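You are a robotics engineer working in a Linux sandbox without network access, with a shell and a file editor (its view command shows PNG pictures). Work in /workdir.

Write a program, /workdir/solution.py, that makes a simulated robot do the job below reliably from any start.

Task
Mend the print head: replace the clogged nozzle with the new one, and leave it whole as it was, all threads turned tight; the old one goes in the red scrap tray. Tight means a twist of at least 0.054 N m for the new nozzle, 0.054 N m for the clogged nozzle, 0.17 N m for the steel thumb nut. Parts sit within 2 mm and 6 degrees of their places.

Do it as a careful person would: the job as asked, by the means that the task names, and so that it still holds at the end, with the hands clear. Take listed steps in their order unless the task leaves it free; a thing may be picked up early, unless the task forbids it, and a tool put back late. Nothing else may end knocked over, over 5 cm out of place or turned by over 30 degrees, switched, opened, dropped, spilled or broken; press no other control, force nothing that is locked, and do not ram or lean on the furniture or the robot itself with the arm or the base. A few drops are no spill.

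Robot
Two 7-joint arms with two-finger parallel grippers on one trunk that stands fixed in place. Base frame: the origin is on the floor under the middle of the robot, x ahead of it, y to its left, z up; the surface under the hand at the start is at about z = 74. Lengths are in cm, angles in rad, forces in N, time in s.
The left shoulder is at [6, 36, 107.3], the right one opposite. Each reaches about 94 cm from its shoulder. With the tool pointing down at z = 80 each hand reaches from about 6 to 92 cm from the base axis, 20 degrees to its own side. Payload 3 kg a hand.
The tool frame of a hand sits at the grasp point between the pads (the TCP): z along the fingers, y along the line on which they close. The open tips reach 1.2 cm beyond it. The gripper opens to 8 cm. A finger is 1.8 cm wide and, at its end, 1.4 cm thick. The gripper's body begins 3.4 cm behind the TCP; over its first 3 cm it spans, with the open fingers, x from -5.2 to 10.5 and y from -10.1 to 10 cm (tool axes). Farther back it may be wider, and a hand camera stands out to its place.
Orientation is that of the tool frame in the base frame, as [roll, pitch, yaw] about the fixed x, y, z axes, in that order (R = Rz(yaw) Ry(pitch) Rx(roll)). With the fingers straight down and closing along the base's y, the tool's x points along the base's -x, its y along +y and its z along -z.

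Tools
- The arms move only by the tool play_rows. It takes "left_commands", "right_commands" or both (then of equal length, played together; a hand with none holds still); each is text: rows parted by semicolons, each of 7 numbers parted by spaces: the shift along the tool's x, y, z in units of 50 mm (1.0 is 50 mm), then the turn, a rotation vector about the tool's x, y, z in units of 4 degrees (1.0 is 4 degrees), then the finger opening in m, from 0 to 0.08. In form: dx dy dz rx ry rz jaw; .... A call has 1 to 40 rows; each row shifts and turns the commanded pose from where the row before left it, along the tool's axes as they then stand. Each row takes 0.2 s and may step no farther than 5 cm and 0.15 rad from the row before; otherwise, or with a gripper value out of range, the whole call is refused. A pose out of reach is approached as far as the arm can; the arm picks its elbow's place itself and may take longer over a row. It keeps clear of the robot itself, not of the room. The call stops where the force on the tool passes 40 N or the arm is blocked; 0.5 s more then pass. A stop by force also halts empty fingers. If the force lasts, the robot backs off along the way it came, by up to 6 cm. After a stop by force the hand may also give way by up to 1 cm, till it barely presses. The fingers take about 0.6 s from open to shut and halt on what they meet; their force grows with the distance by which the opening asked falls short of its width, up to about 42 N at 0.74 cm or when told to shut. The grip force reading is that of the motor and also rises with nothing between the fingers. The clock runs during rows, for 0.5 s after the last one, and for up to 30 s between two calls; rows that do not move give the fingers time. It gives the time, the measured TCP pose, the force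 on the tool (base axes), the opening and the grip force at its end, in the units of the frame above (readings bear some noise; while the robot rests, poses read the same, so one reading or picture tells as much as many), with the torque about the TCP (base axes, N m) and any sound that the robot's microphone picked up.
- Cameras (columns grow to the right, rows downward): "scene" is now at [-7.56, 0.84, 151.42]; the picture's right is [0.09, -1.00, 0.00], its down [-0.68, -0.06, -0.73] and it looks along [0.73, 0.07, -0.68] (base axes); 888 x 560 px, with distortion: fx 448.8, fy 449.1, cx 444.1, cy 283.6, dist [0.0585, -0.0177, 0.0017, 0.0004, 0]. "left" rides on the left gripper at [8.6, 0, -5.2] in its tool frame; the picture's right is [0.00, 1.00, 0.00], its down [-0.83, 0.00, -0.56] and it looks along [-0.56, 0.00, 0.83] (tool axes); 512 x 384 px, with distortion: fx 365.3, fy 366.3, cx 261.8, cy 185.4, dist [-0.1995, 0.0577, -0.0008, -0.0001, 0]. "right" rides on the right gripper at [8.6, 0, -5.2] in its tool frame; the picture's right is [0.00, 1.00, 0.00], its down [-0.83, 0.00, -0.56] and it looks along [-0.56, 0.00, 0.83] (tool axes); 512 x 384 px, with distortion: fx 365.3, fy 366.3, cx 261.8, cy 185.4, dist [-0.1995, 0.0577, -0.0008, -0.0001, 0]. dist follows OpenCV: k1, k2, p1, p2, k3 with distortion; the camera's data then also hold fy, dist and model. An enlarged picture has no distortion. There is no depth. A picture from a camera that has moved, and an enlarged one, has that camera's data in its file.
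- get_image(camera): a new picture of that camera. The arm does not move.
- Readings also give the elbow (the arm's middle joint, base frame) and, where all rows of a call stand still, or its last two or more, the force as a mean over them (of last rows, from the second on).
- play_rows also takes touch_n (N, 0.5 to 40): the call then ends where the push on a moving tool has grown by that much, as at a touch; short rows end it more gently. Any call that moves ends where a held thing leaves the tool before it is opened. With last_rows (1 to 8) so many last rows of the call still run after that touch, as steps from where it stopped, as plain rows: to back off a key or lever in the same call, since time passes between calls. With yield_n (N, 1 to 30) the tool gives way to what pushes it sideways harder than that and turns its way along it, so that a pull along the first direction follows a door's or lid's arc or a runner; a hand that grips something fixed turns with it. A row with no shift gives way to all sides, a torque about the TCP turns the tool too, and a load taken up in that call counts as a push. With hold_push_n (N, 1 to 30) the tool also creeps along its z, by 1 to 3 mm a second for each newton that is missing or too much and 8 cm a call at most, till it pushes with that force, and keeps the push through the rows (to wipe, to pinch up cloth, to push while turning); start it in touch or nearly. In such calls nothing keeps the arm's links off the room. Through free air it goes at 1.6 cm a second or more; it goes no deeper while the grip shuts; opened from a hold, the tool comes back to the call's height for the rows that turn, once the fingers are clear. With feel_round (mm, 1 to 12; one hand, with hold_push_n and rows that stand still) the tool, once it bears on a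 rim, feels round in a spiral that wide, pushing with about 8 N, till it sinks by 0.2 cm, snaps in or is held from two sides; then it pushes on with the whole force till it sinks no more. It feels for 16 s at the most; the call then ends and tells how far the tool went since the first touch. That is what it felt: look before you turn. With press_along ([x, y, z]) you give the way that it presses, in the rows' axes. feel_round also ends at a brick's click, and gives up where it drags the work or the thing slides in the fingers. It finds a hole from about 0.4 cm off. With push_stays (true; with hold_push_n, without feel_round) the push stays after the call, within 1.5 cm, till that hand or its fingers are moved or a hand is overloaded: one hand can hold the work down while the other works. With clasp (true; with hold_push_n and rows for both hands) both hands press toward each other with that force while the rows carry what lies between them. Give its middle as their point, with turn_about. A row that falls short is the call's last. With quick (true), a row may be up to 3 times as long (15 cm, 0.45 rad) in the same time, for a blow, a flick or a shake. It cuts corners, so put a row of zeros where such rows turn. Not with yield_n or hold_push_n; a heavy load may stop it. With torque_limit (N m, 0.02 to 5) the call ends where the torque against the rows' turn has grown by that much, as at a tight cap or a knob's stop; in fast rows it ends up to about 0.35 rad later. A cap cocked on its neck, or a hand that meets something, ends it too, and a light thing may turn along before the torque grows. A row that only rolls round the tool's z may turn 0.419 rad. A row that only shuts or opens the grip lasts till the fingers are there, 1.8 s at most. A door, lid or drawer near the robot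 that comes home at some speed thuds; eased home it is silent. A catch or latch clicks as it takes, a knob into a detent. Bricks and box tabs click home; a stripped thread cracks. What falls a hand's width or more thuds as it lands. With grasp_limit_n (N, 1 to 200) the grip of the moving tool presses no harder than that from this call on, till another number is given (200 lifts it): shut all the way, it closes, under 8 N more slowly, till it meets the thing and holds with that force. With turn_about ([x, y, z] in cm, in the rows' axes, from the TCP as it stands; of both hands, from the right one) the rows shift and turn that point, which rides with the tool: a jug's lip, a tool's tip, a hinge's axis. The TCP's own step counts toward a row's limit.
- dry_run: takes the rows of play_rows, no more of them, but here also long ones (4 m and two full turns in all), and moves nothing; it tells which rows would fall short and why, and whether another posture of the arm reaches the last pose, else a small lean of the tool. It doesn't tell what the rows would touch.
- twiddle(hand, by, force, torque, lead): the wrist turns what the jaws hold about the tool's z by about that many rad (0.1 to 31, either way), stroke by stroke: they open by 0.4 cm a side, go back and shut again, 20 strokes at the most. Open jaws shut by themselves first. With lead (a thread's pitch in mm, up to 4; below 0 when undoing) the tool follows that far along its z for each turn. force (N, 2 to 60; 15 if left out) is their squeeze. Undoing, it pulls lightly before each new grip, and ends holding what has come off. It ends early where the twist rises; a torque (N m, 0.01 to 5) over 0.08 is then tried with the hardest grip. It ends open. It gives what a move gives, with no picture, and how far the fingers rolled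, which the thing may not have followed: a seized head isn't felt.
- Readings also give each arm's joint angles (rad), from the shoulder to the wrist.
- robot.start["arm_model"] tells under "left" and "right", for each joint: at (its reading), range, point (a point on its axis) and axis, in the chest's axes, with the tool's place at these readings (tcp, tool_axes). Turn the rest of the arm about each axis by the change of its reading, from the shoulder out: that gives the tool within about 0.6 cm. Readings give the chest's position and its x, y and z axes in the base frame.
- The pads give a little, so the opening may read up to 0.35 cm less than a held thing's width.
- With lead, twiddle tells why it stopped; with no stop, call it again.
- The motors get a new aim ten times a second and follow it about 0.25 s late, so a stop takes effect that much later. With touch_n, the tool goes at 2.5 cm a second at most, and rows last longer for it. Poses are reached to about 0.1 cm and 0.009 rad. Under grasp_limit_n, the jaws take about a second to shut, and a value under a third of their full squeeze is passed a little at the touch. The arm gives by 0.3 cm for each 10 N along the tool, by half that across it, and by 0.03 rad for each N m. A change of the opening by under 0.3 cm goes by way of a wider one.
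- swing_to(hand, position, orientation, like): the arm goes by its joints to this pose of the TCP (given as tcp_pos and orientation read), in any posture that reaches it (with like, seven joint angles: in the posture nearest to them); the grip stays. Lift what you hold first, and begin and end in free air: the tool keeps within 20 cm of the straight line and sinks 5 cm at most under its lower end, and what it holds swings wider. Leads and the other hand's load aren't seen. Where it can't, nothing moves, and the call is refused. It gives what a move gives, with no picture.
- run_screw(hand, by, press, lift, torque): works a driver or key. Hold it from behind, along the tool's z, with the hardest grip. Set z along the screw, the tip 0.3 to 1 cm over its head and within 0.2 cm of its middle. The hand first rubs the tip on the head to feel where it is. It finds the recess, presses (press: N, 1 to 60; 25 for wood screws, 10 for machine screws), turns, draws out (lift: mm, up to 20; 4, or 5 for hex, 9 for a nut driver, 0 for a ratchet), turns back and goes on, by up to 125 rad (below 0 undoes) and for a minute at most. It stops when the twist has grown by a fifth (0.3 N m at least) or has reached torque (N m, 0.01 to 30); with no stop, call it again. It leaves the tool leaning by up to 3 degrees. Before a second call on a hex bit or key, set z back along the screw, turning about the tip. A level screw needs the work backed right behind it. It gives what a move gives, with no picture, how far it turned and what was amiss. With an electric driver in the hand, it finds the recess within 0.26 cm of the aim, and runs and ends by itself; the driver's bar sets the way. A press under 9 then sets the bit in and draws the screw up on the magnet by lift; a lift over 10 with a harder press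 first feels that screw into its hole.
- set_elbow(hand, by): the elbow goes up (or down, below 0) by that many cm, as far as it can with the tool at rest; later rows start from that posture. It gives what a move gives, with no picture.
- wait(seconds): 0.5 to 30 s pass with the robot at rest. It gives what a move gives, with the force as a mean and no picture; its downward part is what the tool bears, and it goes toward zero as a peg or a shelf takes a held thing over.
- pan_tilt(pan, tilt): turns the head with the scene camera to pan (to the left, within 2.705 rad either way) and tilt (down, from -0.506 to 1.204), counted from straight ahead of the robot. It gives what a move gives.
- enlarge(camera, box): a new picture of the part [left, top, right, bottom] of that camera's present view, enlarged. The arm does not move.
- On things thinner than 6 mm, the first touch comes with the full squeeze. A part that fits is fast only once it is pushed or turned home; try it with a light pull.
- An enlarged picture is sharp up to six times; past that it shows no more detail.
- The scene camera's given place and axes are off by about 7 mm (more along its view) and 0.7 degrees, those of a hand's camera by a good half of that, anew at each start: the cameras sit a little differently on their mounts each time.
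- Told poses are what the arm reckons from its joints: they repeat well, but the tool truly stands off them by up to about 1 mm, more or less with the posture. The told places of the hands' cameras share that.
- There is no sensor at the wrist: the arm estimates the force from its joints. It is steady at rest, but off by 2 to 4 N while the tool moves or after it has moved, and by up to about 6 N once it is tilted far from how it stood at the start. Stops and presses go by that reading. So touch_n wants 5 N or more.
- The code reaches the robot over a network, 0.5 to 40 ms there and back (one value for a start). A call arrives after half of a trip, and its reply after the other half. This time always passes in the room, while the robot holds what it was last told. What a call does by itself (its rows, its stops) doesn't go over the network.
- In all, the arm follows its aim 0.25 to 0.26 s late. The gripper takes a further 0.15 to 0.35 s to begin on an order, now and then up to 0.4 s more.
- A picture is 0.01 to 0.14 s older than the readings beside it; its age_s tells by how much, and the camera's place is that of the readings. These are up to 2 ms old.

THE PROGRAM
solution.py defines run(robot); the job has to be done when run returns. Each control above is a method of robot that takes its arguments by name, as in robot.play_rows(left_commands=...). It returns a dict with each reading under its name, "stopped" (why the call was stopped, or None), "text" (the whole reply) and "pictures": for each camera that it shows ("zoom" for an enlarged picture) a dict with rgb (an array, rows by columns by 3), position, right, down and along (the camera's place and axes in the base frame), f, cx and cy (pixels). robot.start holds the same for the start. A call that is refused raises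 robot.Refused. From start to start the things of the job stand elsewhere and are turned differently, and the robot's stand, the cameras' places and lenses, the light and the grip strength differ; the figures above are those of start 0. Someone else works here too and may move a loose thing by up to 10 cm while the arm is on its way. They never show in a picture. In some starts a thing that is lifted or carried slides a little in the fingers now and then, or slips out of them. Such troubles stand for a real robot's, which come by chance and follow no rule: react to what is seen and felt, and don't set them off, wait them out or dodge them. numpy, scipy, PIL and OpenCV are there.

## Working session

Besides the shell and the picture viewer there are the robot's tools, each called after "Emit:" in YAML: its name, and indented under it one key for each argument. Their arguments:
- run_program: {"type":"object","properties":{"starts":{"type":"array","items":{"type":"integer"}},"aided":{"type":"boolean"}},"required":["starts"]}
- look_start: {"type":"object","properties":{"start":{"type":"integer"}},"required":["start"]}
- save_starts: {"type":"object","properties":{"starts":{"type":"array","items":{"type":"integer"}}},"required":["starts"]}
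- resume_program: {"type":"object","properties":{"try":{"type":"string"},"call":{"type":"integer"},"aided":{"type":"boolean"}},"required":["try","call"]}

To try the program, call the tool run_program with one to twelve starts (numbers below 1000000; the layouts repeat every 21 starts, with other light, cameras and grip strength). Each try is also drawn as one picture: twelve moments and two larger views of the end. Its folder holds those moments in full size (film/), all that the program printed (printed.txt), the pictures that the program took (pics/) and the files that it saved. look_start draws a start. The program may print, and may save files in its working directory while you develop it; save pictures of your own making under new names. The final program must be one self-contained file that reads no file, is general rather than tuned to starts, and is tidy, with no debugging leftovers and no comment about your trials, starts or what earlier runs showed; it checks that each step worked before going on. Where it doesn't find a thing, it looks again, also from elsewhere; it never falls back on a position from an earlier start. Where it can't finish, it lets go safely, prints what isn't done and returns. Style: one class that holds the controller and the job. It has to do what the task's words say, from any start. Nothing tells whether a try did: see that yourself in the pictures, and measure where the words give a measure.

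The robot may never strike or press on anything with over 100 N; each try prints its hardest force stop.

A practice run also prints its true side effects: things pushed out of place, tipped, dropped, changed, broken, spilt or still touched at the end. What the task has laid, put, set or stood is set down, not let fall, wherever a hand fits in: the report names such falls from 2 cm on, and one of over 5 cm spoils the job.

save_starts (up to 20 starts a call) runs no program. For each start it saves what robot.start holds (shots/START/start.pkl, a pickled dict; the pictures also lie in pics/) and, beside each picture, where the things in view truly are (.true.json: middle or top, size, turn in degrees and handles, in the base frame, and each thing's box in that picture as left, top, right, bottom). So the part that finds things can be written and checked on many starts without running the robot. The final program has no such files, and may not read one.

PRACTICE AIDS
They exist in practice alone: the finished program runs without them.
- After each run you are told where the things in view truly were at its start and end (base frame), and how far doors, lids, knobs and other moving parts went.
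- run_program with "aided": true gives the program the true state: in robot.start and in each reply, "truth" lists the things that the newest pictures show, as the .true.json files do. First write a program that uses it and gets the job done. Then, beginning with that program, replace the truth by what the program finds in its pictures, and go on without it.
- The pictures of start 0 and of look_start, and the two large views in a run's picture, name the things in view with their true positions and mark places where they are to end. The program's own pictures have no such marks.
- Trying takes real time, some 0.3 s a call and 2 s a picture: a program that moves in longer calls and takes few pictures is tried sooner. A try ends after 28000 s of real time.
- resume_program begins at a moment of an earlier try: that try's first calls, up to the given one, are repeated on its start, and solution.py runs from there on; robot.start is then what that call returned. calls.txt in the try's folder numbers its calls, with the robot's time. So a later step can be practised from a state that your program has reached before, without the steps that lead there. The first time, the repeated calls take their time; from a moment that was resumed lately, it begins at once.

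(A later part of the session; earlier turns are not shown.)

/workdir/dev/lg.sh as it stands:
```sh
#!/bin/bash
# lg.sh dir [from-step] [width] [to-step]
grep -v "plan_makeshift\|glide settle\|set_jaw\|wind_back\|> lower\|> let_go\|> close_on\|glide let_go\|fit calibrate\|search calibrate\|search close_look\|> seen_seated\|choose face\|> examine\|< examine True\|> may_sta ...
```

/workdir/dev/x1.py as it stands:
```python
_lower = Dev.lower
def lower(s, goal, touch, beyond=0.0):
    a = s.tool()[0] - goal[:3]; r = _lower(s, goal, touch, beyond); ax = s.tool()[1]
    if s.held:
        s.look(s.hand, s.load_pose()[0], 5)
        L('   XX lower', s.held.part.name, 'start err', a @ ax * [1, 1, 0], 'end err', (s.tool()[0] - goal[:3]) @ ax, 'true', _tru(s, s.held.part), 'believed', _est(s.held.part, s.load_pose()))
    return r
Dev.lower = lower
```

```bash
cd /workdir && echo "EXTRA = lambda job: job.put_aside(NUT)" > tmp/x1.py && python3 dev/build.py resume=runs/046_start121:1 view=91 until=1 extra=tmp/x1.py
```

```text
resume at call 91
```

Emit:
resume_program:
  try: "046_start121"
  call: 91
  aided: true

```text
start 121: the program ran to its end; ended at 273 s after 26 calls; force stops 0; side effects: none; picture: runs/049_start121/film.png
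truly, at the start (base frame, cm): cooling duct middle [68.0, -9.4, 81.2], turned -45.0 degrees; new nozzle middle [78.2, -3.0, 76.0], turned -101.0 degrees; silicone heater cover middle [67.2, -9.2, 80.7], turned -45.0 degrees; steel thumb nut middle [70.7, -12.7, 81.5], turned -45.0 degrees; clogged nozzle middle [67.2, -9.2, 80.4], turned -45.0 degrees; red scrap tray top [56.9, 2.5, 74.4], turned -45.0 degrees; leaflet middle [86.9, 10.2, 87.3], turned -38.0 degrees; red scrap tray middle [56.9, 2.5, 75.2], turned -45.0 degrees
truly, at the end (base frame, cm): cooling duct middle [68.0, -9.4, 81.2], turned -45.0 degrees; new nozzle middle [78.2, -3.0, 76.0], turned -101.0 degrees; silicone heater cover middle [67.2, -9.2, 80.7], turned -45.0 degrees; steel thumb nut middle [72.5, -21.5, 74.9], turned -8.0 degrees; clogged nozzle middle [67.2, -9.2, 80.4], turned -45.0 degrees; red scrap tray top [56.9, 2.5, 74.4], turned -45.0 degrees; printed plant pot middle [80.6, -38.2, 76.4], turned -45.0 degrees; label feeder middle [97.9, -25.7, 77.7], turned 0.0 degrees; shipping label middle [97.9, -28.3, 81.5], turned 0.0 degrees; printed impeller middle [87.0, -44.6, 75.3], turned -25.0 degrees; red scrap tray middle [56.9, 2.5, 75.2], turned -45.0 degrees; leaflet middle [86.9, 10.2, 87.3], turned -38.0 degrees; small shipping carton left wall middle [103.2, -49.5, 74.8], turned to 2.0 degrees (shut 90.0, open 0.0); small shipping carton left bottom flap middle [97.2, -55.5, 74.8], turned to 0.0 degrees (shut 90.0, open 0.0)
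truly, parts that move: small shipping carton left wall turns from 90 (shut) to 0 (open) degrees: 2 at the start, 2 to 2 on the way, 2 at the end; small shipping carton left bottom flap turns from 90 (shut) to 0 (open) degrees: 0 at the start, 0 to 0 on the way, 0 at the end; small shipping carton left top flap turns from 90 (shut) to 0 (open) degrees: 0 at the start, 0 to 0 on the way, 0 at the end
{'finds': 1, 'parks': 1}
done #117 t273 real 35
```

```bash
cd /workdir && python3 dev/build.py resume=runs/046_start121:9 view=426
```

```text
resume at call 426
```

Emit:
resume_program:
  try: "046_start121"
  call: 426
  aided: true

```text
start 121: the program ran to its end; ended at 1591 s after 351 calls; force stops 5, the hardest at 50 N; side effects: none; picture: runs/050_start121/film.png
truly, at the start (base frame, cm): cooling duct middle [68.0, -9.4, 81.2], turned -45.0 degrees; new nozzle middle [78.2, -3.0, 76.0], turned -101.0 degrees; silicone heater cover middle [67.2, -9.2, 80.7], turned -45.0 degrees; steel thumb nut middle [70.7, -12.7, 81.5], turned -45.0 degrees; clogged nozzle middle [67.2, -9.2, 80.4], turned -45.0 degrees; red scrap tray top [56.9, 2.5, 74.4], turned -45.0 degrees; leaflet middle [86.9, 10.2, 87.3], turned -38.0 degrees; red scrap tray middle [56.9, 2.5, 75.2], turned -45.0 degrees
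truly, at the end (base frame, cm): cooling duct middle [68.0, -9.4, 81.2], turned -45.0 degrees; new nozzle middle [70.6, 4.7, 74.8], turned -155.0 degrees; silicone heater cover middle [72.6, 1.4, 75.1], turned -98.0 degrees; steel thumb nut middle [70.7, -12.7, 81.5], turned 127.0 degrees; clogged nozzle middle [67.2, -9.2, 80.4], turned 119.0 degrees; red scrap tray top [58.1, 2.4, 74.4], turned -46.0 degrees
truly, parts that move: small shipping carton left wall turns from 90 (shut) to 0 (open) degrees: 2 at the start, 2 to 2 on the way, 2 at the end; small shipping carton left bottom flap turns from 90 (shut) to 0 (open) degrees: 0 at the start, 0 to 0 on the way, 0 at the end; small shipping carton left top flap turns from 90 (shut) to 0 (open) degrees: 0 at the start, 0 to 0 on the way, 0 at the end; small shipping carton front bottom flap turns from 90 (shut) to 0 (open) degrees: 0 at the start, 0 to 0 on the way, 0 at the end
{'drops': 1, 'finds': 5, 'parks': 4, 'setins': 6, 'presses': 3}
done #777 t1591 real 594
```

```bash
cd /workdir && cat runs/046_start121/printed.txt | tail -5; ls runs/046_start121 | grep -v pkl; dev/lg.sh 050_start121 9 150 | head -60
```

```text
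{'drops': 11, 'injected': 2, 'finds': 15, 'parks': 11, 'setins': 10, 'presses': 3}
done #683 t1374 real 1463
calls.txt
film
film.png
log.txt
pics
printed.txt
solution.py
== 9 put on the NUT #427 t817 real 1
 > find #427 t817 NUT
 scan NUT v430 45 ['0.5 [73.7 -21.6 75.1] yaw 90 tilt 64.0 TRUE ([72.6, -21.6, 74.9], 25.0, 0)
 scan NUT v431 5 ['0.5 [72.7 -21.6 75.0] yaw -90 tilt 0.0 TRUE ([72.6, -21.6, 74.9], 25.0, 0)
 stance NUT [433, 435] 0.8 [72.7 -21.7 75.0] yaw -90 tilt 0.0 TRUE ([72.6, -21.6, 74.9], 25.0, 0)
 choose plan_grasp 8856 right [72.7 -21.7 76.0] yaw 60 pitch 0 roll 0 cost 0.0 room [2.6 0.7 3. ] spare 11.5
 fit look NUT v438 0.8 [72.7 -21.6 75.0] yaw -90 tilt 0.0 TRUE ([72.6, -21.6, 74.9], 25.0, 0)
 search verify NUT 0.46
 fit look NUT v441 0.6 [72.6 -21.6 75.0] yaw -90 tilt 0.0 TRUE ([72.6, -21.6, 74.9], 25.0, 0)
 search verify NUT 0.48
 choose set_in 36 right [70.8 -12.7 83.0] yaw 100 pitch -0 roll -0 cost 0.0 room [1.0 7.7 3. ] spare 11.8
 fit check_load NUT v451 0.8 [70.9 -12.7 83. ] yaw -50 tilt 0.7 TRUE ([70.8, -12.8, 83.0], 65.0, 0)
 #456 t867 press f [70.75, -12.79, 83.0] F [-1.6, -2.5, 0.6] w 2.3 T 0.0 stopped in row 2 (right hand): it sank and bears again, or is held from two s
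 fit seen_seated NUT v459 0.8 [70.8 -12.7 81.9] yaw -45 tilt 0.8 TRUE ([70.7, -12.7, 82.0], 66.0, 0)
 < set_in True
 > tighten #459 t870 NUT
 fit seen_seated NUT v523 0.7 [70.7 -12.8 81.4] yaw -45 tilt 0.5 TRUE ([70.7, -12.7, 81.5], 66.0, 0)
 < tighten True
== 10 check the head #523 t996 real 124
 fit seen_seated DUCT v525 0.3 [68.1 -9.5 81.3] yaw -45 tilt 0.6 TRUE ([68.6, -26.5, 75.0], -154.0, 180)
 < seen_seated False
 > unscrew #525 t1001 NUT
 > put_aside #577 t1114 NUT
 > park #577 t1114
 choose best 14400 right [53.4 -8.8 75.9] yaw 170 pitch 0 roll 0 cost 4.8 room [1.2 0.6 3. ] spare 24.9
 < lower 3.66
 < park True
 > find #581 t1123 DUCT
 stance DUCT [585, 587] 0.0 [67.7 -10.2 80.7] yaw -39 tilt 90.0 TRUE ([68.6, -26.5, 75.0], -154.0, 180)
 < examine False
 scan DUCT v589 6 ['0.4 [68.8 -26.5 75.0] yaw 30 tilt 180.0 TRUE ([68.6, -26.5, 75.0], -154.0, 180)
 scan DUCT v590 6 ['0.5 [68.8 -26.5 75.0] yaw 30 tilt 180.0 TRUE ([68.6, -26.5, 75.0], -154.0, 180)
 stance DUCT [592, 594] 0.6 [68.7 -26.4 75.0] yaw 26 tilt 180.0 TRUE ([68.6, -26.5, 75.0], -154.0, 180)
 choose plan_grasp 92 right [69.1 -26.2 75.7] yaw 26 pitch -30 roll 0 cost 9.2 room [3. 0.1 3. ] spare 22.3
 choose plan_grasp 39 right [69.4 -26.1 75.7] yaw 26 pitch -30 roll 0 cost 9.0 room [3. 0.1 3. ] spare 22.1
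 fit look DUCT v597 0.6 [68.7 -26.5 75.0] yaw 26 tilt 180.0 TRUE ([68.6, -26.5, 75.0], -154.0, 180)
 search verify DUCT 0.47
 choose plan_grasp 39 right [69.4 -26.2 75.7] yaw 26 pitch -30 roll 0 cost 9.0 room [3. 0.1 3. ] spare 22.1
 fit look DUCT v600 0.7 [68.8 -26.4 75.0] yaw 26 tilt 180.0 TRUE ([68.6, -26.5, 75.0], -154.0, 180)
 search verify DUCT 0.52
 choose set_in 1 None
 < set_in False
 > park #606 t1207
 choose best 6588 right [58.4 -18.1 78.4] yaw -50 pitch 68 roll 0 cost 16.4 room [0.9 1.1 1.6] spare 11.6
 #607 t1216 travel lower_load [58.44, -18.18, 82.7] F [-0.4, -1.5, -0.8] w 2.9 T -0.0 SLIP 
 DROPPED #608 {'DUCT': array([57.79, -17.32, 82.9])}
 < park False
 > find #609 t1219 DUCT
 scan DUCT v612 3 ['0.5 [58.8 -17.9 75.0] yaw -20 tilt 180.0 TRUE ([58.6, -17.8, 75.0], 159.0, 180)
 scan DUCT v613 6 ['0.6 [58.8 -17.9 75.0] yaw -20 tilt 180.0 TRUE ([58.6, -17.8, 75.0], 159.0, 180)
 stance DUCT [615, 617] 0.6 [58.7 -17.7 74.9] yaw -21 tilt 180.0 TRUE ([58.6, -17.8, 75.0], 159.0, 180)
 choose plan_grasp 92 right [59.1 -17.9 75.6] yaw -21 pitch -30 roll 0 cost 13.5 room [1.0 0.0 3. ] spare 28.4
 choose plan_grasp 39 right [59.4 -18.0 75.6] yaw -21 pitch -30 roll 0 cost 13.3 room [0.9 0.0 3. ] spare 28.2
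 fit look DUCT v620 0.7 [58.8 -17.9 74.9] yaw -21 tilt 180.0 TRUE ([58.6, -17.8, 75.0], 159.0, 180)
 search verify DUCT 0.51
 choose plan_grasp 39 right [59.5 -18.2 75.6] yaw -21 pitch -30 roll 0 cost 13.3 room [0.9 0.0 3. ] spare 28.1
 fit look DUCT v623 0.6 [59.0 -18.0 74.9] yaw -21 tilt 180.0 TRUE ([58.6, -17.8, 75.0], 159.0, 180)
 search verify DUCT 0.52
 choose set_in 1 None
 < set_in False
```

```bash
cd /workdir && sed -n 1,370p src/0_head.py
```

```text
"""Replaces the clogged nozzle of a print head and puts the head together again.

Lengths are in cm, angles in rad. A pose is a pair (position, rotation matrix).
"""
from contextlib import suppress
from functools import lru_cache, partial
from itertools import product
from types import SimpleNamespace as Record

import cv2
import numpy as np
from numpy.lib.stride_tricks import sliding_window_view
from scipy.ndimage import distance_transform_edt, map_coordinates, median_filter
from scipy.optimize import least_squares
from scipy.spatial.transform import Rotation

DEG = np.pi / 180
UP = np.array([0.0, 0.0, 1.0])
SIDE = {'left': -1, 'right': 1}
BENCH = 74.0                # rough height of the work surface; a touch refines it
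YAWS = np.arange(0, 360, 10) * DEG
ATTEMPTS = 12
NUDGES = (0, 0), (0.12, 0), (-0.12, 0), (0, 0.1), (0, -0.1), (0.25, 0), (-0.25, 0), (0.4, 0)
CELL = 0.5                  # grid of the chart of obstacles
LIKELY, SURE = 0.28, 0.45   # scores of a search
ANY, STEEL, BLACK, RED, ORANGE, BRASS, BLUE, PURPLE, SOOT, TAPE = range(10)


# ---------------------------------------------------------------- geometry

def vec(*values):
    return np.array(values, float)


def turn(rotvec):
    return cv2.Rodrigues(np.asarray(rotvec, float))[0]


def angle_between(a, b):
    return np.linalg.norm(Rotation.from_matrix(a.T @ b).as_rotvec())


def wrap(angle, period=2 * np.pi):
    return (angle + period / 2) % period - period / 2


def heading(direction):
    return np.arctan2(direction[1], direction[0])


def attitude(yaw, pitch=0.0, roll=0.0):
    """Tool axes. At yaw 0 the camera is on the robot's side; a pitch raises it, a roll tips the closing line."""
    return turn(yaw * UP) @ np.diag([-1.0, 1.0, -1.0]) @ turn([roll, 0, 0]) @ turn([0, pitch, 0])


def station_at(position, yaw=0.0, pitch=0.0, roll=0.0):
    """A station is a hand's position and its three angles."""
    return np.r_[position, yaw, pitch, roll]


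def pose_of(station):
    return station[:3].copy(), attitude(*station[3:])


def raised(station, height):
    return station + station_at(height * UP)


def drawn_back(station, height):
    """The station raised within the plane between its fingers, so that neither comes to hide what lies there."""
    across = attitude(*station[3:])[:, 1]
    way = UP - across[2] * across
    return station + station_at(height * way / way[2])


def between(start, goal, step, angle_step=0.13):
    """The stations on a straight way, without its start."""
    change = goal - start
    count = int(max(np.linalg.norm(change[:3]) / step, np.abs(change[3:]).sum() / angle_step)) + 1
    return [start + change * (k + 1) / count for k in range(count)]


def to_world(pose, points):
    return points @ pose[1].T + pose[0]


def to_local(pose, points):
    return (points - pose[0]) @ pose[1]


def compose(pose, inner):
    return to_world(pose, inner[0]), pose[1] @ inner[1]


def relative(pose, other):
    return to_local(pose, other[0]), pose[1].T @ other[1]


def cylinder(r, z0, z1, colour=ANY, x=0, y=0, top=None):
    return x, y, 0, 0, r, r if top is None else top, z0, z1, colour


def block(x0, x1, y0, y1, z0, z1, colour=ANY, r=0):
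    return (x0 + x1) / 2, (y0 + y1) / 2, (x1 - x0) / 2 - r, (y1 - y0) / 2 - r, r, r, z0, z1, colour


def shape(solids, holes=(), name='', **facts):
    """Solids are upright prisms with rounded corners; holes are flat ones that only add an edge."""
    return Record(name=name, solids=np.array(solids, float), holes=np.array(holes, float).reshape(-1, 9), **facts)


def distances(solids, points):
    """Signed distance from each point to each of the solids."""
    x, y, half_x, half_y, r0, r1, z0, z1 = solids.T[:8].astype(np.float32)
    px, py, pz = np.moveaxis(points.astype(np.float32)[..., None], -2, 0)
    qx, qy = np.abs(px - x) - half_x, np.abs(py - y) - half_y
    radius = r0 + (r1 - r0) * np.clip((pz - z0) / (z1 - z0 + 1e-6), 0, 1)
    flat = np.hypot(np.maximum(qx, 0), np.maximum(qy, 0)) + np.minimum(np.maximum(qx, qy), 0) - radius
    tall = np.maximum(z0 - pz, pz - z1)
    return np.hypot(np.maximum(flat, 0), np.maximum(tall, 0)) + np.minimum(np.maximum(flat, tall), 0)


def distance(solids, points):
    return distances(solids, points).min(-1, initial=np.inf)


def rim(solid, step, level):
    """Points and tangents round a solid, at a level from 0 (foot) to 1 (top)."""
    return traced_rim(tuple(solid), step, level)


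@lru_cache(maxsize=None)
def traced_rim(solid, step, level):
    x, y, half_x, half_y, r0, r1, z0, z1 = solid[:8]
    points, tangents = [], []
    for k, signs in enumerate(((1, 1), (-1, 1), (-1, -1), (1, -1))):
        corner = vec(x, y) + vec(half_x, half_y) * signs
        arc, side = max(3, int(1.6 * r0 / step)) if r0 else 1, int(2 * (half_x, half_y)[k % 2] / step)
        a = np.r_[k + (np.arange(arc) + 0.5) / arc, np.full(side, k + 1)] * np.pi / 2
        run = np.r_[np.zeros(arc), (np.arange(side) + 0.5) / max(side, 1) * 2 * (half_x, half_y)[k % 2]]
        along = np.c_[-np.sin(a), np.cos(a)]
        points.append(corner + (r0 + level * (r1 - r0)) * np.c_[np.cos(a), np.sin(a)] + run[:, None] * along)
        tangents.append(along)
    points, tangents = np.vstack(points), np.vstack(tangents)
    return np.c_[points, np.full(len(points), z0 + level * (z1 - z0))], np.c_[tangents, np.zeros(len(points))]


def outline(thing, eye, step):
    """Points and tangents of the edges that a shape may show to an eye, in its own frame."""
    edges = [rim(hole, step / 2, 1) for hole in thing.holes]
    for solid in thing.solids:
        foot, top = rim(solid, step, 0), rim(solid, step, 1)
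        edges += [foot, top]
        bearing = wrap(heading((foot[0] - eye).T) - heading(solid[:2] - eye[:2]))
        count = int((solid[7] - solid[6]) / step)
        for k in (bearing.argmin(), bearing.argmax()) if count else ():
            rise = top[0][k] - foot[0][k]
            edges.append((foot[0][k] + np.outer((np.arange(count) + 0.5) / count, rise),
                          np.tile(rise / np.linalg.norm(rise), (count, 1))))
    return [np.vstack(column) for column in zip(*edges)]


def skin(thing, step):
    """Points spread over the faces of a shape, and the colour that each should have."""
    points, colours = [], []
    for solid in thing.solids:
        count = max(1, int((solid[7] - solid[6]) / step))
        rings = [rim(solid, step, (k + 0.5) / count)[0] for k in range(count)]
        for level in (0, 1):
            edge = rim(solid, step, level)[0]
            rings += [edge.mean(0) + share * (edge - edge.mean(0))[::skip] for share, skip in ((0.8, 1), (0.5, 2))]
        points += rings
        colours += [solid[8]] * sum(map(len, rings))
    points, colours = np.vstack(points), np.array(colours, int)
    keep = distance(thing.holes, points) > 0.05
    return points[keep], colours[keep]


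def hidden(bodies, eye, points):
    """Which points lie behind one of the bodies, each a pair (shape, pose), as seen from the eye."""
    covered = np.zeros(len(points), bool)
    if not len(points):
        return covered
    sight = eye - points
    sight = sight / np.linalg.norm(sight, axis=1)[:, None]
    probes = points + sight * np.r_[np.arange(0.06, 0.8, 0.12), np.arange(0.8, 8, 0.3)][:, None, None]
    middles = probes.mean(1)
    spreads = np.linalg.norm(probes - middles[:, None], axis=2).max(1)
    for thing, pose in bodies:
        near = distances(thing.solids, to_local(pose, middles)) < spreads[:, None]
        if near.any():
            tested = to_local(pose, probes[near.any(1)][:, ~covered])
            covered[~covered] = (distance(thing.solids[near.any(0)], tested) < -0.02).any(0)
    return covered


# ---------------------------------------------------------------- the things

def nozzle(name, colour):
    return shape([cylinder(0.245, 0, 2.18, STEEL), cylinder(0.73, 2.18, 3.09, colour),
                  cylinder(0.36, 3.09, 3.5, colour), cylinder(0.36, 3.5, 4.02, colour, top=0.13)],
                 name=name, colour=colour, size=4.0, seat=vec(0, 0, 4.4), grip=vec(0, 0, 2.63), depth=0.85,
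                 width=1.41, opening=2.3, squeeze=20, lead=0.1, turns=4.0, stroke=193 * DEG, wrench=30,
                 band=0.9, entry=2.1, slack=0.9, span=(-50, 75), tilts=(0, 90))


OLD = nozzle('clogged nozzle', SOOT)
NEW = nozzle('new nozzle', BRASS)
NUT = shape([cylinder(0.78, 0, 0.85, STEEL), cylinder(1.165, 0.85, 1.9, STEEL)],
            [cylinder(0.28, 1.9, 1.9), cylinder(0.28, 0, 0)],
            name='thumb nut', colour=STEEL, size=2.6, seat=vec(0, -5, 6.6), grip=vec(0, 0, 1.38), depth=0.55,
            width=2.3, opening=3.1, squeeze=20, lead=0.08, turns=6.25, stroke=101 * DEG, wrench=40,
            band=1.05, entry=1.0, slack=0.25, span=(-25, 50), tilts=(0, 180, 90, 64))
COVER = shape([cylinder(1.275, 0, 2.3, BLUE)], [cylinder(0.425, 2.3, 2.3), cylinder(1.0, 0, 0)],
              name='heater cover', colour=BLUE, size=3.0, seat=vec(0, 0, 5.5), grip=vec(0, 0, 1.4), depth=0.6,
              width=2.55, opening=3.6, squeeze=15, lead=0, turns=0,
              band=1.8, entry=2.9, slack=0.2, span=(-25, 50), tilts=(0, 180, 90))
DUCT = shape([cylinder(2.09, 0, 2, ORANGE), block(-0.8, 0.8, -5.8, 4.3, 0, 0.4, ORANGE),
              block(1.5, 2.97, -0.86, 0.86, 0, 1.37, ORANGE)],
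             [cylinder(0.82, 2, 2), cylinder(0.32, 0.4, 0.4, y=-5), cylinder(0.43, 0.4, 0.4, y=3.5),
              cylinder(1.6, 0, 0)],
             name='cooling duct', colour=ORANGE, size=10.0, seat=vec(0, 0, 6.2), grip=vec(0.45, 0, 1.4), depth=0.6,
             width=5.03, opening=6.5, squeeze=20, lead=0, turns=0,
             band=1.2, entry=2.2, slack=0.2, span=(-40, 80), tilts=(0, 180, 90, -90))
TRAY = shape([block(-4.3, 4.3, -5.3, 5.3, 0, 0.4, RED, r=1)]
             + [block(x - 0.15, x + 0.15, -4.9, 4.9, 0, 2.5, RED) for x in (-4.15, 4.15)]
             + [block(-3.9, 3.9, y - 0.15, y + 0.15, 0, 2.5, RED) for y in (-5.15, 5.15)],
             name='scrap tray', colour=RED, size=11.0, grip=vec(0, 0, 1.3), tilts=(0,))
FRAME = shape([block(-3.96, 5.36, -6.16, 6.16, 0, 0.6, PURPLE, r=0.2), block(-2.2, 2.2, -5.8, 4.28, 2.5, 2.75, STEEL),
               block(2.28, 4.17, -1.75, 1.75, 0.6, 4), block(-1.67, 1.67, 2.82, 4.18, 2.75, 6.13, BLACK, r=0.15),
               cylinder(0.33, 6.2, 6.95, STEEL, y=3.5), cylinder(0.78, 2.8, 6.2, BLACK, y=-5),
               cylinder(0.24, 6.2, 7.3, STEEL, y=-5), cylinder(1.38, 3, 5.1, RED), cylinder(1.25, 5.3, 5.5, STEEL),
               cylinder(1, 5.5, 6.5, BRASS), block(-1.9, 4.2, 2.18, 2.88, 0.6, 2, PURPLE),
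               block(-1.9, 4.2, -2.88, -2.18, 0.6, 2, PURPLE), block(-2.6, -2.05, 0.8, 1.7, 1.2, 2.1, BRASS, r=0.25)],
              [cylinder(0.29, 6.5, 6.5)], name='print head')
THINGS = {thing.name: thing for thing in (OLD, NEW, NUT, COVER, DUCT, TRAY)}


def assembly(parts):
    """The print head with these parts in their seats."""
    def seated(rows, part):
        return rows + np.r_[part.seat[:2], 0, 0, 0, 0, part.seat[2], part.seat[2], 0]
    return shape(np.vstack([FRAME.solids] + [seated(part.solids, part) for part in parts]),
                 np.vstack([FRAME.holes] + [seated(part.holes, part) for part in parts]),
                 name=FRAME.name, colour=ORANGE if DUCT in parts else PURPLE, size=13.0, grip=vec(0, 0, 7.3), tilts=(0,))


@lru_cache(maxsize=None)
def gripper(opening):
    """The hand in its tool frame."""
    solids = [block(-1.9, 1.9, -10.1, 10.1, -4.4, -3.4), block(-3.1, 3.1, -10.1, 10.1, -11.3, -4.4),
              block(-5.2, -2.8, -2.2, 2.2, -8.2, -4.4), block(7.6, 10.5, -1.5, 1.5, -8.3, -5.1),
              cylinder(4.6, -17, -11.3), cylinder(6, -26, -17)]
    for side in (-1, 1):
        for inner, outer, z0, z1 in ((0, 1.4, -0.6, 1.2), (0.2, 2, -1.4, -0.6), (0.5, 2.7, -3.4, -1.4)):
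            solids.append(block(-0.95, 0.95, *sorted(side * (opening / 2 + vec(inner, outer))), z0, z1))
    return shape(solids)


def wire(thing, step):
    """Points along the foot, waist and top of each solid."""
    return np.vstack([rim(solid, max(step, solid[2:5].max() / 8), level)[0]
                      for solid in thing.solids for level in (0, 0.5, 1)])


def orientations(thing, tilts):
    """Rotations that give a thing each of these tilts (degrees) toward every side."""
    def yaws(tilt):
        return YAWS[:18 if thing is TRAY else None] if thing.size > 5 else YAWS[::2] if tilt % 180 else [0]
    return [turn(yaw * UP) @ turn([0, tilt * DEG, 0]) for tilt in tilts for yaw in yaws(tilt)]


def grip_height(thing, axes):
    """How high the thing's grip point is over its lowest point."""
    return -((wire(thing, 0.3) - thing.grip) @ axes[2]).min()


def placed(thing, point, axes):
    """The pose that has the thing's grip point at this point."""
    return point - axes @ thing.grip, axes


def spun(thing, pose, rotvec):
    """The pose after a turn about the thing's grip point."""
    pivot, spin = to_world(pose, thing.grip), turn(rotvec)
    return pivot + spin @ (pose[0] - pivot), spin @ pose[1]


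def on_its_side(part, pose, floor):
    """The pose in which a round part comes to lie when it tips over from this one."""
    axes = turn(heading(pose[1][:, 2]) * UP) @ turn([0, np.pi / 2, 0])
    return placed(part, np.r_[to_world(pose, part.grip)[:2], floor + grip_height(part, axes)], axes)


def grip_yaws(part, pose):
    """The yaws of a hand whose fingers close across the part."""
    if part is DUCT:
        return heading(pose[1][:, 0]) + vec(90, -90) * DEG if abs(pose[1][2, 0]) < 0.7 else vec()
    return YAWS if abs(pose[1][2, 2]) > 0.98 else heading(pose[1][:, 2]) + vec(0, 180) * DEG


def lowest_height(axes, opening):
    """How low over a floor the TCP of a hand with these axes may come."""
    return np.abs(axes[2]) @ vec(0.95, opening / 2 + 1.4, 1.2) + 0.17


def squared(part, pose, width):
    """A part's pose in the tool frame between shut pads: centred, and no more askew than their opening allows."""
    across = pose[1][:, 0] if part is DUCT else np.cross(pose[1][:, 2], np.cross([0, 1, 0], pose[1][:, 2]))
    skew = np.cross(across, [0, np.sign(across[1]), 0]) / np.linalg.norm(across)
    allowed = max(0, width - part.width - 0.06) / (0.7 * part.band)
    pose = spun(part, pose, skew * max(0, 1 - allowed / (np.linalg.norm(skew) + 1e-9)))
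    return pose[0] - to_world(pose, part.grip) * [0, 1, 0], pose[1]


def purchase(part, pose):
    """The length of the part's gripping band that lies well between the pads, from its pose in the tool frame."""
    x, _, z = to_world(pose, part.grip + np.linspace(-0.5, 0.5, 11)[:, None] * part.band * UP).T
    return part.band * np.clip((0.85 - np.maximum(np.abs(x), np.abs(z - 0.3))) / 0.25, 0, 1).mean()


def upright_pitch(axis):
    """The hand's pitch at which a part stands upright, given the part's axis in the tool frame."""
    return np.arctan2(axis[0], -axis[2])


# ---------------------------------------------------------------- pictures

def make_view(picture, tool=np.eye(3), fix=np.zeros(6)):
    """A pinhole picture; fix is the camera's error of place and turn, in the axes of tool."""
    rgb = np.asarray(picture['rgb'])
    axes = np.array([picture['right'], picture['down'], picture['along']], float).T
    view = Record(rgb=rgb, tone=cv2.GaussianBlur(np.sqrt(rgb.astype(np.float32)), (0, 0), 1), tool=tool,
                  told=(vec(*picture['position']), axes), f=picture['f'], centre=vec(picture['cx'], picture['cy']),
                  blockers=[], hints=[])
    return corrected(view, fix)


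def corrected(view, fix):
    view.pose = view.told[0] + view.tool @ fix[:3], turn(view.tool @ fix[3:]) @ view.told[1]
    return view


def behind(view, bodies):
    """The same view, with these bodies also in the way."""
    return Record(**dict(vars(view), blockers=view.blockers + bodies))


def project(view, points):
    local = to_local(view.pose, points)
    return view.centre + view.f * local[..., :2] / np.maximum(local[..., 2:], 0.5)


def on_plane(view, pixels, z):
    """Where the rays of these pixels meet the level z."""
    flat = (np.asarray(pixels, float) - view.centre) / view.f
    rays = np.concatenate([flat, np.ones_like(flat[..., :1])], -1) @ view.pose[1].T
    return view.pose[0] + rays * (z - view.pose[0][2]) / np.minimum(rays[..., 2:], -0.02)


def nearest_on_ray(view, through, point):
    """The place on the line of sight through one point that is nearest to another."""
    ray = through - view.pose[0]
    return through + ray * ((point - through) @ ray) / (ray @ ray)


def pixels_per_cm(view, point):
    return view.f / max(to_local(view.pose, point)[2], 3)
```

```bash
cd /workdir && sed -n 371,740p src/0_head.py
```

```text
def palette(view):
    """One mask for each colour, after a white balance on the grey bench."""
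    if not hasattr(view, 'masks'):
        rgb = cv2.GaussianBlur(view.rgb.astype(np.float32), (0, 0), 1)
        some = rgb[::4, ::4].reshape(-1, 3)
        grey = some[(some.min(1) > 0.72 * some.max(1)) & (some.max(1) > 70) & (some.max(1) < 250)]
        white = np.median(grey, 0) if len(grey) > 200 else np.full(3, 150)
        hue, sat, val = cv2.split(cv2.cvtColor(rgb / np.float32(white), cv2.COLOR_RGB2HSV))
        view.hsv = hue, sat, val
        yellow = (hue > 28) & (hue < 58) & (sat > 0.4)
        tape_hue = np.clip(np.percentile(np.r_[hue[yellow], 0], 75), 45.5, 49)
        view.masks = np.array([val >= 0, (sat < 0.3) & (val > 0.35), val < 0.55,
                               ((hue > 345) | (hue < 8)) & (sat > 0.4), (hue > 12) & (hue < 31) & (sat > 0.4),
                               yellow, (hue > 195) & (hue < 240) & (sat > 0.5),
                               (hue > 255) & (hue < 325) & (sat > 0.17),
                               (hue > 8) & (hue < 45) & (sat > 0.22) & (val < 0.5), yellow & (hue > tape_hue - 2)])
    return view.masks


def in_view(view, thing, pose, points):
    """Which of a thing's own points neither it nor another body hides."""
    return ~hidden([(thing, pose)] + view.blockers, view.pose[0], to_world(pose, points))


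def visible_edges(view, thing, pose, step):
    points, tangents = outline(thing, to_local(pose, view.pose[0]), step)
    keep = in_view(view, thing, pose, points)
    return points[keep], tangents[keep]


def edge_normals(view, pose, points, tangents):
    pixels = project(view, to_world(pose, points))
    along = project(view, to_world(pose, points + 0.01 * tangents)) - pixels
    along /= np.linalg.norm(along, axis=1)[:, None] + 1e-9
    return pixels, along[:, ::-1] * [-1, 1]


def fresh_colour(view, thing):
    """The pixels of the thing's colour that neither a known body nor the tape on the bench accounts for."""
    return palette(view)[thing.colour] & ~palette(view)[TAPE] & ~silhouettes(view, view.blockers, 0.2, [thing.colour])


def matches(view, thing, poses, radius):
    """Slides each of the poses over the picture by up to radius; yields its best (score, pose).

    A good place has the thing's edges, its colours inside them, and not its main colour just outside.
    """
    centre = to_world(poses[0], thing.grip)
    scale = pixels_per_cm(view, centre)
    shrink = min(1.0, 50 / thing.size / scale)
    reach = int(radius * scale * shrink) + 1
    half = reach + int(thing.size * scale * shrink) + 4
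    origin = project(view, centre) * shrink - half
    warp = np.array([[shrink, 0, -origin[0]], [0, shrink, -origin[1]]])
    shifts = np.arange(-reach, reach + 1)

    def window(image):
        soft = cv2.GaussianBlur(image.astype(np.float32), (0, 0), 0.5 / shrink)
        return cv2.warpAffine(soft, warp, (2 * half + 1,) * 2)

    def patches(image, pixels):
        u, v = np.clip(np.round(pixels * shrink - origin).astype(int), reach, 2 * half - reach).T
        return sliding_window_view(image, (len(shifts),) * 2)[v - reach, u - reach]

    tone, inside = window(view.tone), cv2.erode(window(np.ones(view.rgb.shape[:2])), np.ones((3, 3))) > 0.99
    gx, gy = (cv2.Sobel(tone, -1, *order) / 4 for order in ((1, 0), (0, 1)))
    field = ((gx + 1j * gy) ** 2).sum(-1) * inside
    field = np.complex64(field / (np.abs(field) + 0.15))
    faces, colours = skin(thing, thing.size / 10)
    masks = {colour: window(palette(view)[colour]) for colour in set(colours) - {ANY}}
    fresh, own = window(fresh_colour(view, thing)), colours == thing.colour
    compass = np.c_[np.cos(YAWS[::2]), np.sin(YAWS[::2])]
    for pose in poses:
        points, tangents = visible_edges(view, thing, pose, thing.size / 20)
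        shown = in_view(view, thing, pose, faces) & (colours != ANY)
        if len(points) < 12 or (shown & own).sum() < 3:
            yield 0.0, pose
            continue
        pixels, normals = edge_normals(view, pose, points, tangents)
        edges = (patches(field, pixels) * np.complex64((normals @ [1, -1j]) ** 2)[:, None, None]).real
        sectors = np.array_split(heading(normals.T * np.sign(normals[:, 1])).argsort(), 3)
        score = np.maximum(edges.mean(0) + np.min([edges[sector].mean(0) for sector in sectors], 0), 0) / 2
        pixels = project(view, to_world(pose, faces))
        if thing.colour != STEEL:
            ring = pixels[own][(pixels[own] @ compass.T).argmax(0)] + (0.08 * thing.size * scale + 1) * compass
            score = ((score + 0.3) / 1.3 * (1 - patches(fresh, ring).mean(0)) ** 2
                     * np.minimum(1, 3 * patches(fresh, pixels[shown & own]).mean(0)))
        score *= sum(patches(mask, pixels[shown & (colours == colour)]).sum(0)
                     for colour, mask in masks.items()) / shown.sum() * min(1, 4 * shown.mean())
        row, column = np.unravel_index(score.argmax(), score.shape)
        centre = to_world(pose, thing.grip)
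        moved = on_plane(view, project(view, centre) + shifts[[column, row]] / shrink, centre[2])
        yield float(score[row, column]), placed(thing, moved, pose[1])


def best_of(results):
    return max(results, key=lambda result: result[0])


def search(view, thing, poses, radius):
    return best_of(matches(view, thing, poses, radius))


def match_edges(view, thing, pose, reach):
    """Pairs the shape's visible edge points with the picture's edges within reach of them."""
    points, tangents = visible_edges(view, thing, pose, min(thing.size / 30, 0.2))
    pixels, normals = edge_normals(view, pose, points, tangents)
    scale = pixels_per_cm(view, pose[0])
    span = max(3, int(reach * scale))
    steps = np.arange(-span - 1, span + 2)
    lines = pixels[:, None] + normals[:, None] * steps[:, None]
    inside = ((lines > 1) & (lines < vec(*view.rgb.shape[1::-1]) - 2)).all((1, 2))
    points, pixels, normals, lines = points[inside], pixels[inside], normals[inside], lines[inside]
    if len(points) < 12:
        return None
    profile = sum(cv2.remap(view.tone, np.float32(lines + aside * normals[:, None, ::-1] * [1, -1]), None,
                            cv2.INTER_LINEAR) for aside in (-2, 0, 2)) / 3
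    slope, steps = np.linalg.norm(profile[:, 2:] - profile[:, :-2], axis=-1), steps[1:-1]
    peak = np.pad((slope[:, 1:-1] >= slope[:, 2:]) & (slope[:, 1:-1] >= slope[:, :-2]), ((0, 0), (1, 1)))
    merit = peak * np.minimum(slope, 2.5) * np.exp(-(steps / span) ** 2)
    k = np.clip(merit.argmax(1), 1, len(steps) - 2)
    before, at, after = (slope[np.arange(len(k)), k + offset] for offset in (-1, 0, 1))
    offset = steps[k] + np.clip(0.5 * (before - after) / np.minimum(before - 2 * at + after, -1e-6), -0.5, 0.5)
    strength = at * (merit.max(1) > 0)
    return Record(view=view, points=points, pixels=pixels + normals * offset[:, None], normals=normals, scale=scale,
                  weight=np.clip(strength - 0.15, 0, 1), strong=strength > 0.3)


def misfit(pairs, pose):
    """How far each edge point is from its edge in the picture, in cm."""
    return ((project(pairs.view, to_world(pose, pairs.points)) - pairs.pixels) * pairs.normals).sum(1) / pairs.scale


def softened(gaps):
    """Errors with less weight on the large ones, which mostly come from wrong pairs."""
    return np.sign(gaps) * np.sqrt(np.log1p(gaps ** 2))


def fit(views, thing, pose, freedom, axes=np.eye(3), reaches=(0.25, 0.12, 0.06, 0.06)):
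    """Pulls a pose onto the pictures' edges; gives (share of the edges that agree, pose).

    freedom is the likely error along and about the given axes; 0 holds that direction fixed.
    """
    freedom = np.array(freedom, float)
    free = freedom > 0

    def moved(values):
        change = np.zeros(6)
        change[free] = values * freedom[free]
        position, turned = spun(thing, pose, axes @ change[3:])
        return position + axes @ change[:3], turned

    values = np.zeros(free.sum())
    for reach in reaches:
        found = [pairs for pairs in (match_edges(view, thing, moved(values), reach) for view in views) if pairs]
        if not found:
            return 0.0, pose

        def errors(trial):
            gaps = np.concatenate([pairs.weight * misfit(pairs, moved(trial)) for pairs in found]) / (reach / 4)
            return np.r_[softened(gaps) * reach / 0.2, trial]
        values = least_squares(errors, values, max_nfev=12).x
    agree = np.concatenate([pairs.strong & (np.abs(misfit(pairs, moved(values))) < 0.04 + 1 / pairs.scale)
                            for pairs in found])
    return agree.mean(), moved(values)


def adjust(views, thing, poses, rough, height_error):
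    """Finds a hand camera's error and the pose of an upright thing together, from its pose in each view.

    The thing's breadth is left a little free, since rounded edges make it look narrower than its shape.
    """
    def place(values, breadth=1.0):
        return rough[0] + values[6:9], turn(values[9] * UP) @ rough[1] * [breadth, breadth, 1]

    values, likely = np.zeros(11), vec(0.5, 0.5, 0.5, 0.005, 0.005, 0.005, 9, 9, height_error, 1, 0.02) / 8
    for reach in (0.1, 0.12, 0.06, 0.06):
        found = [pairs for pairs in map(partial(match_edges, reach=reach), views, [thing] * len(views), poses) if pairs]

        def errors(trial):
            for view in views:
                corrected(view, trial[:6])
            gaps = np.concatenate([pairs.weight * misfit(pairs, place(trial, 1 + trial[10])) for pairs in found])
            return np.r_[softened(gaps / 0.02), trial / likely]
        values = least_squares(errors, values, x_scale='jac').x
        errors(values)
        poses = [place(values)] * len(views)
    return values[:6], place(values)


def crossing(views, points):
    """Where the lines of sight through these points come nearest to each other, and by how far they miss."""
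    rays = [point - view.pose[0] for view, point in zip(views, points)]
    across = [np.eye(3) - np.outer(ray, ray) / (ray @ ray) for ray in rays]
    middle = np.linalg.solve(sum(across), sum(map(np.dot, across, points)))
    return middle, np.linalg.norm(across[0] @ (middle - points[0]))


def sunk(part, pose, floor):
    """By how much more than a picture's error the pose puts the part under the floor."""
    return max(0, floor - 0.3 - to_world(pose, wire(part, 0.5))[:, 2].min())


def judged(views, part, pose, floor):
    """Fits a part's pose, and takes a tilt near one of its resting tilts to be that; gives (confidence, pose)."""
    share, pose = fit(views, part, pose, (0.3, 0.3, 0.3, 0.1, 0.1, 0.1 * (part is DUCT)))
    gap = min(vec(*part.tilts) * DEG - np.arccos(np.clip(pose[1][2, 2], -1, 1)), key=abs)
    if abs(gap) < 8 * DEG:
        pose = spun(part, pose, gap * turn(heading(pose[1][:, 2]) * UP)[:, 1])
        share, pose = fit(views, part, pose, (0.1, 0.1, 0.1, 0, 0, 0.02), reaches=(0.1, 0.06))
    points = to_world(pose, wire(part, 0.5))
    score = np.mean([search(view, part, [pose], 0.1)[0] for view in views])
    covered = np.mean([hidden(view.blockers, view.pose[0], points) for view in views])
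    hovers = min([points[:, 2].min() - floor]
                 + [distance(body.solids, to_local(place, points)).min() for body, place in views[0].blockers]) > 1
    doubt = 0.05 * (abs(gap) > 8 * DEG) + 0.15 * hovers + max(0, covered - 0.45) + 0.5 * sunk(part, pose, floor)
    return share * min(1, score / 0.35) - doubt, pose


def locate(views, part, centre, floor):
    """Finds a part near a point in views from two sides, however it is turned; gives (confidence, pose)."""
    if part is DUCT:
        spins = [spin @ turn(lean * DEG * np.cross(spin[2], [0, 1, 0]))
                 for spin in orientations(part, part.tilts) for lean in (0, -20, 20)]
    else:
        spins = orientations(part, part.tilts + (30, 60, 120, 150))
    for radius in (1.5 if part is NUT else 3, 0.8):
        trials, poses = [], [placed(part, centre, spin) for spin in spins]
        for spin, *hits in zip(spins, *(matches(view, part, poses, radius) for view in views)):
            point, miss = crossing(views, [to_world(pose, part.grip) for _, pose in hits])
            doubt = 0.2 * (miss + sunk(part, placed(part, point, spin), floor))
            trials.append((np.mean([score for score, _ in hits]) - doubt, point, spin))
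        trials.sort(key=lambda trial: -trial[0])
        centre = trials[0][1]
    best = best_of(judged(views, part, placed(part, point, spin), floor) for _, point, spin in trials[:8])
    for angle in (20, 10, 10):
        if 0.25 < best[0] < 0.75:
            axes = best[1][1].T[:3 if part is DUCT else 2]
            best = best_of([best] + [judged(views, part, spun(part, best[1], angle * DEG * axis), floor)
                                     for axis in np.vstack([axes, -axes])])
    return best


def roughness(view):
    soft = cv2.GaussianBlur(view.tone, (0, 0), 1)
    return np.sqrt(sum((cv2.Sobel(soft, -1, *order) / 4) ** 2 for order in ((1, 0), (0, 1))).sum(-1))


def plain_bench(view):
    palette(view)
    _, sat, val = view.hsv
    plain = (sat < 0.16) & (val > 0.5) & (roughness(view) < 0.45)
    return cv2.morphologyEx(plain.astype(np.uint8), cv2.MORPH_OPEN, np.ones((3, 3)))


def silhouettes(view, bodies, margin, colours=range(TAPE)):
    """The pixels that the bodies' solids of these colours cover."""
    mask = np.zeros(view.rgb.shape[:2], np.uint8)
    for thing, pose in bodies:
        thickness = max(1, int(2 * margin * pixels_per_cm(view, pose[0])))
        for solid in thing.solids[np.isin(thing.solids[:, 8], colours)]:
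            corners = to_world(pose, np.vstack([rim(solid, 1, level)[0] for level in (0, 1)]))
            if to_local(view.pose, corners)[:, 2].min() > 1:
                hull = cv2.convexHull(np.int32(project(view, corners)))
                cv2.polylines(cv2.fillConvexPoly(mask, hull, 1), [hull], True, 1, thickness)
    return mask > 0


def sample(view, mask, points, outside):
    pixels = np.float32(project(view, points)).reshape(-1, points.shape[-2], 2)
    return cv2.remap(mask, pixels, None, cv2.INTER_NEAREST, borderValue=outside).reshape(points.shape[:-1]) > 0


def skyline(view, known, place):
    """The pixels of bare bench round a place, and a function for the greatest height that the outlines allow.

    Dark things are taken to rise straight from their foot, and sheets of paper to lean back.
    """
    eye, plain = view.pose[0], plain_bench(view)
    tape = cv2.dilate(np.uint8(palette(view)[BRASS]), np.ones((9, 9)))
    _, labels, stats, _ = cv2.connectedComponentsWithStats(plain | tape | silhouettes(view, known, 0.9), None, 4)
    large = stats[:, 4] > 150 * pixels_per_cm(view, place) ** 2
    clear = np.uint8(large[labels] & (labels > 0))
    clear = cv2.morphologyEx(cv2.dilate(clear, np.ones((5, 5))), cv2.MORPH_CLOSE, np.ones((7, 7)))
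    bearings, ranges = np.arange(-70, 70, 0.25) * DEG, np.arange(35, 140, 0.4)
    ground = np.r_[eye[:2], place[2]] + ranges[:, None] * np.c_[np.cos(bearings), np.sin(bearings), 0 * bearings][:, None]
    free = sample(view, clear, ground, 0)
    pale = sample(view, np.uint8((view.hsv[1] < 0.2) & (view.hsv[2] > 0.8)), ground, 0)

    def last(marks):
        return np.maximum.accumulate(np.where(marks, ranges, 0), 1)

    def bound(marks):
        beyond = np.minimum.accumulate(np.where(marks, ranges, 1e4)[:, ::-1], 1)[:, ::-1]
        return (eye[2] - place[2]) * (1 - ranges / beyond)

    front = last(free)
    pale &= ranges - front > 0.5
    walls = median_filter(bound(free | pale) * (last(pale) <= front), (7, 1))
    heights = np.minimum(bound(free), np.maximum(walls, 2.2 * (ranges - front)))
    heights *= (front > 0) & ~sample(view, clear, ground, 1)

    def height_at(points):
        x, y, _ = np.moveaxis(points - eye, -1, 0)
        index = [np.interp(values, axis, np.arange(len(axis)))
                 for values, axis in ((np.arctan2(y, x), bearings), (np.hypot(x, y), ranges))]
        return map_coordinates(heights, index, order=0)

    return plain & clear, height_at


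def seeds(view, thing, z):
    """Pixels at which the thing may be: patches of its colour, or for bare steel, grey patches that aren't plain.

    Patches of the right size come first, and among them those nearest to the middle of the picture.
    """
    mask = np.uint8(fresh_colour(view, thing))
    if thing.colour == STEEL:
        mask &= (roughness(view) > 0.45) & ~silhouettes(view, view.blockers, 0.2, [ANY, BLACK])
        mask &= cv2.erode(np.uint8((view.hsv[1] < 0.35) & (view.hsv[2] > 0.3) & ~view.masks[PURPLE]), np.ones((5, 5)))
        mask = cv2.morphologyEx(mask, cv2.MORPH_CLOSE, np.ones((5, 5)))
    count, labels, stats, centres = cv2.connectedComponentsWithStats(mask)
    whole, pieces = [], []
    for k in range(1, count):
        size = thing.size * pixels_per_cm(view, on_plane(view, centres[k], z))
        if not 0.01 < stats[k, 4] / size ** 2 < 6:
            continue
        if stats[k, 2:4].max() < 1.4 * size:
            (whole if stats[k, 4] > 0.04 * size ** 2 else pieces).append(centres[k])
            continue
        pixels = np.argwhere(labels == k)[:, ::-1]
        cells = (pixels // (0.6 * size)) @ [1, 1000]
        pieces += [pixels[cells == cell].mean(0) for cell in np.unique(cells) if (cells == cell).sum() > size ** 2 / 50]
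    middle = vec(*mask.shape[::-1]) / 2
    return [pixel for group in (whole, pieces) for pixel in sorted(group, key=lambda at: np.linalg.norm(at - middle))]


def changes(view, earlier, point):
    """The pixels at which something small has come or gone since an earlier picture from the same place."""
    zoom, size = view.f / earlier.f, view.rgb.shape[1::-1]
    warp = np.c_[zoom * np.eye(2), view.centre - zoom * earlier.centre]
    before = cv2.warpAffine(earlier.tone, warp, size, borderMode=cv2.BORDER_REPLICATE)
    changed, scale = np.float32(np.linalg.norm(view.tone - before, axis=-1) > 1), pixels_per_cm(view, point)
    blobs = cv2.GaussianBlur(changed, (0, 0), scale) - cv2.GaussianBlur(changed, (0, 0), 2.5 * scale)
    peaks = np.argwhere((blobs == cv2.dilate(blobs, np.ones((int(3 * scale),) * 2))) & (blobs > 0.1))
    return [peak[::-1] for peak in sorted(peaks, key=lambda peak: -blobs[tuple(peak)])]


def knurl(view, part, pose, margin):
    """The upright edges on the knurled side of a part that faces the camera, as a picture true to scale."""
    r, z0, z1 = part.solids[1, [4, 6, 7]]
    z, y = np.mgrid[z0 + 0.2 - margin:z1 + 0.4 + margin:0.01, -1.1 * r - margin:1.1 * r + margin:0.01]
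    facing = pose[0], turn(heading(view.pose[0] - pose[0]) * UP)
    pixels = project(view, to_world(facing, np.dstack([np.full_like(y, 0.7 * r), y, z])))
    shade = cv2.GaussianBlur(cv2.remap(view.tone, np.float32(pixels), None, cv2.INTER_LINEAR), (0, 0), 1.5)
    return np.tanh(2 * cv2.Sobel(shade, -1, 1, 0))


def stayed(before, after, part, pose):
    """Whether two views show the knurl alike. A stroke that the part follows puts its teeth where the gaps were."""
    likeness = cv2.matchTemplate(knurl(after, part, pose, 0.2), knurl(before, part, pose, 0), cv2.TM_CCOEFF_NORMED)
    return likeness.max() > 0.57
```

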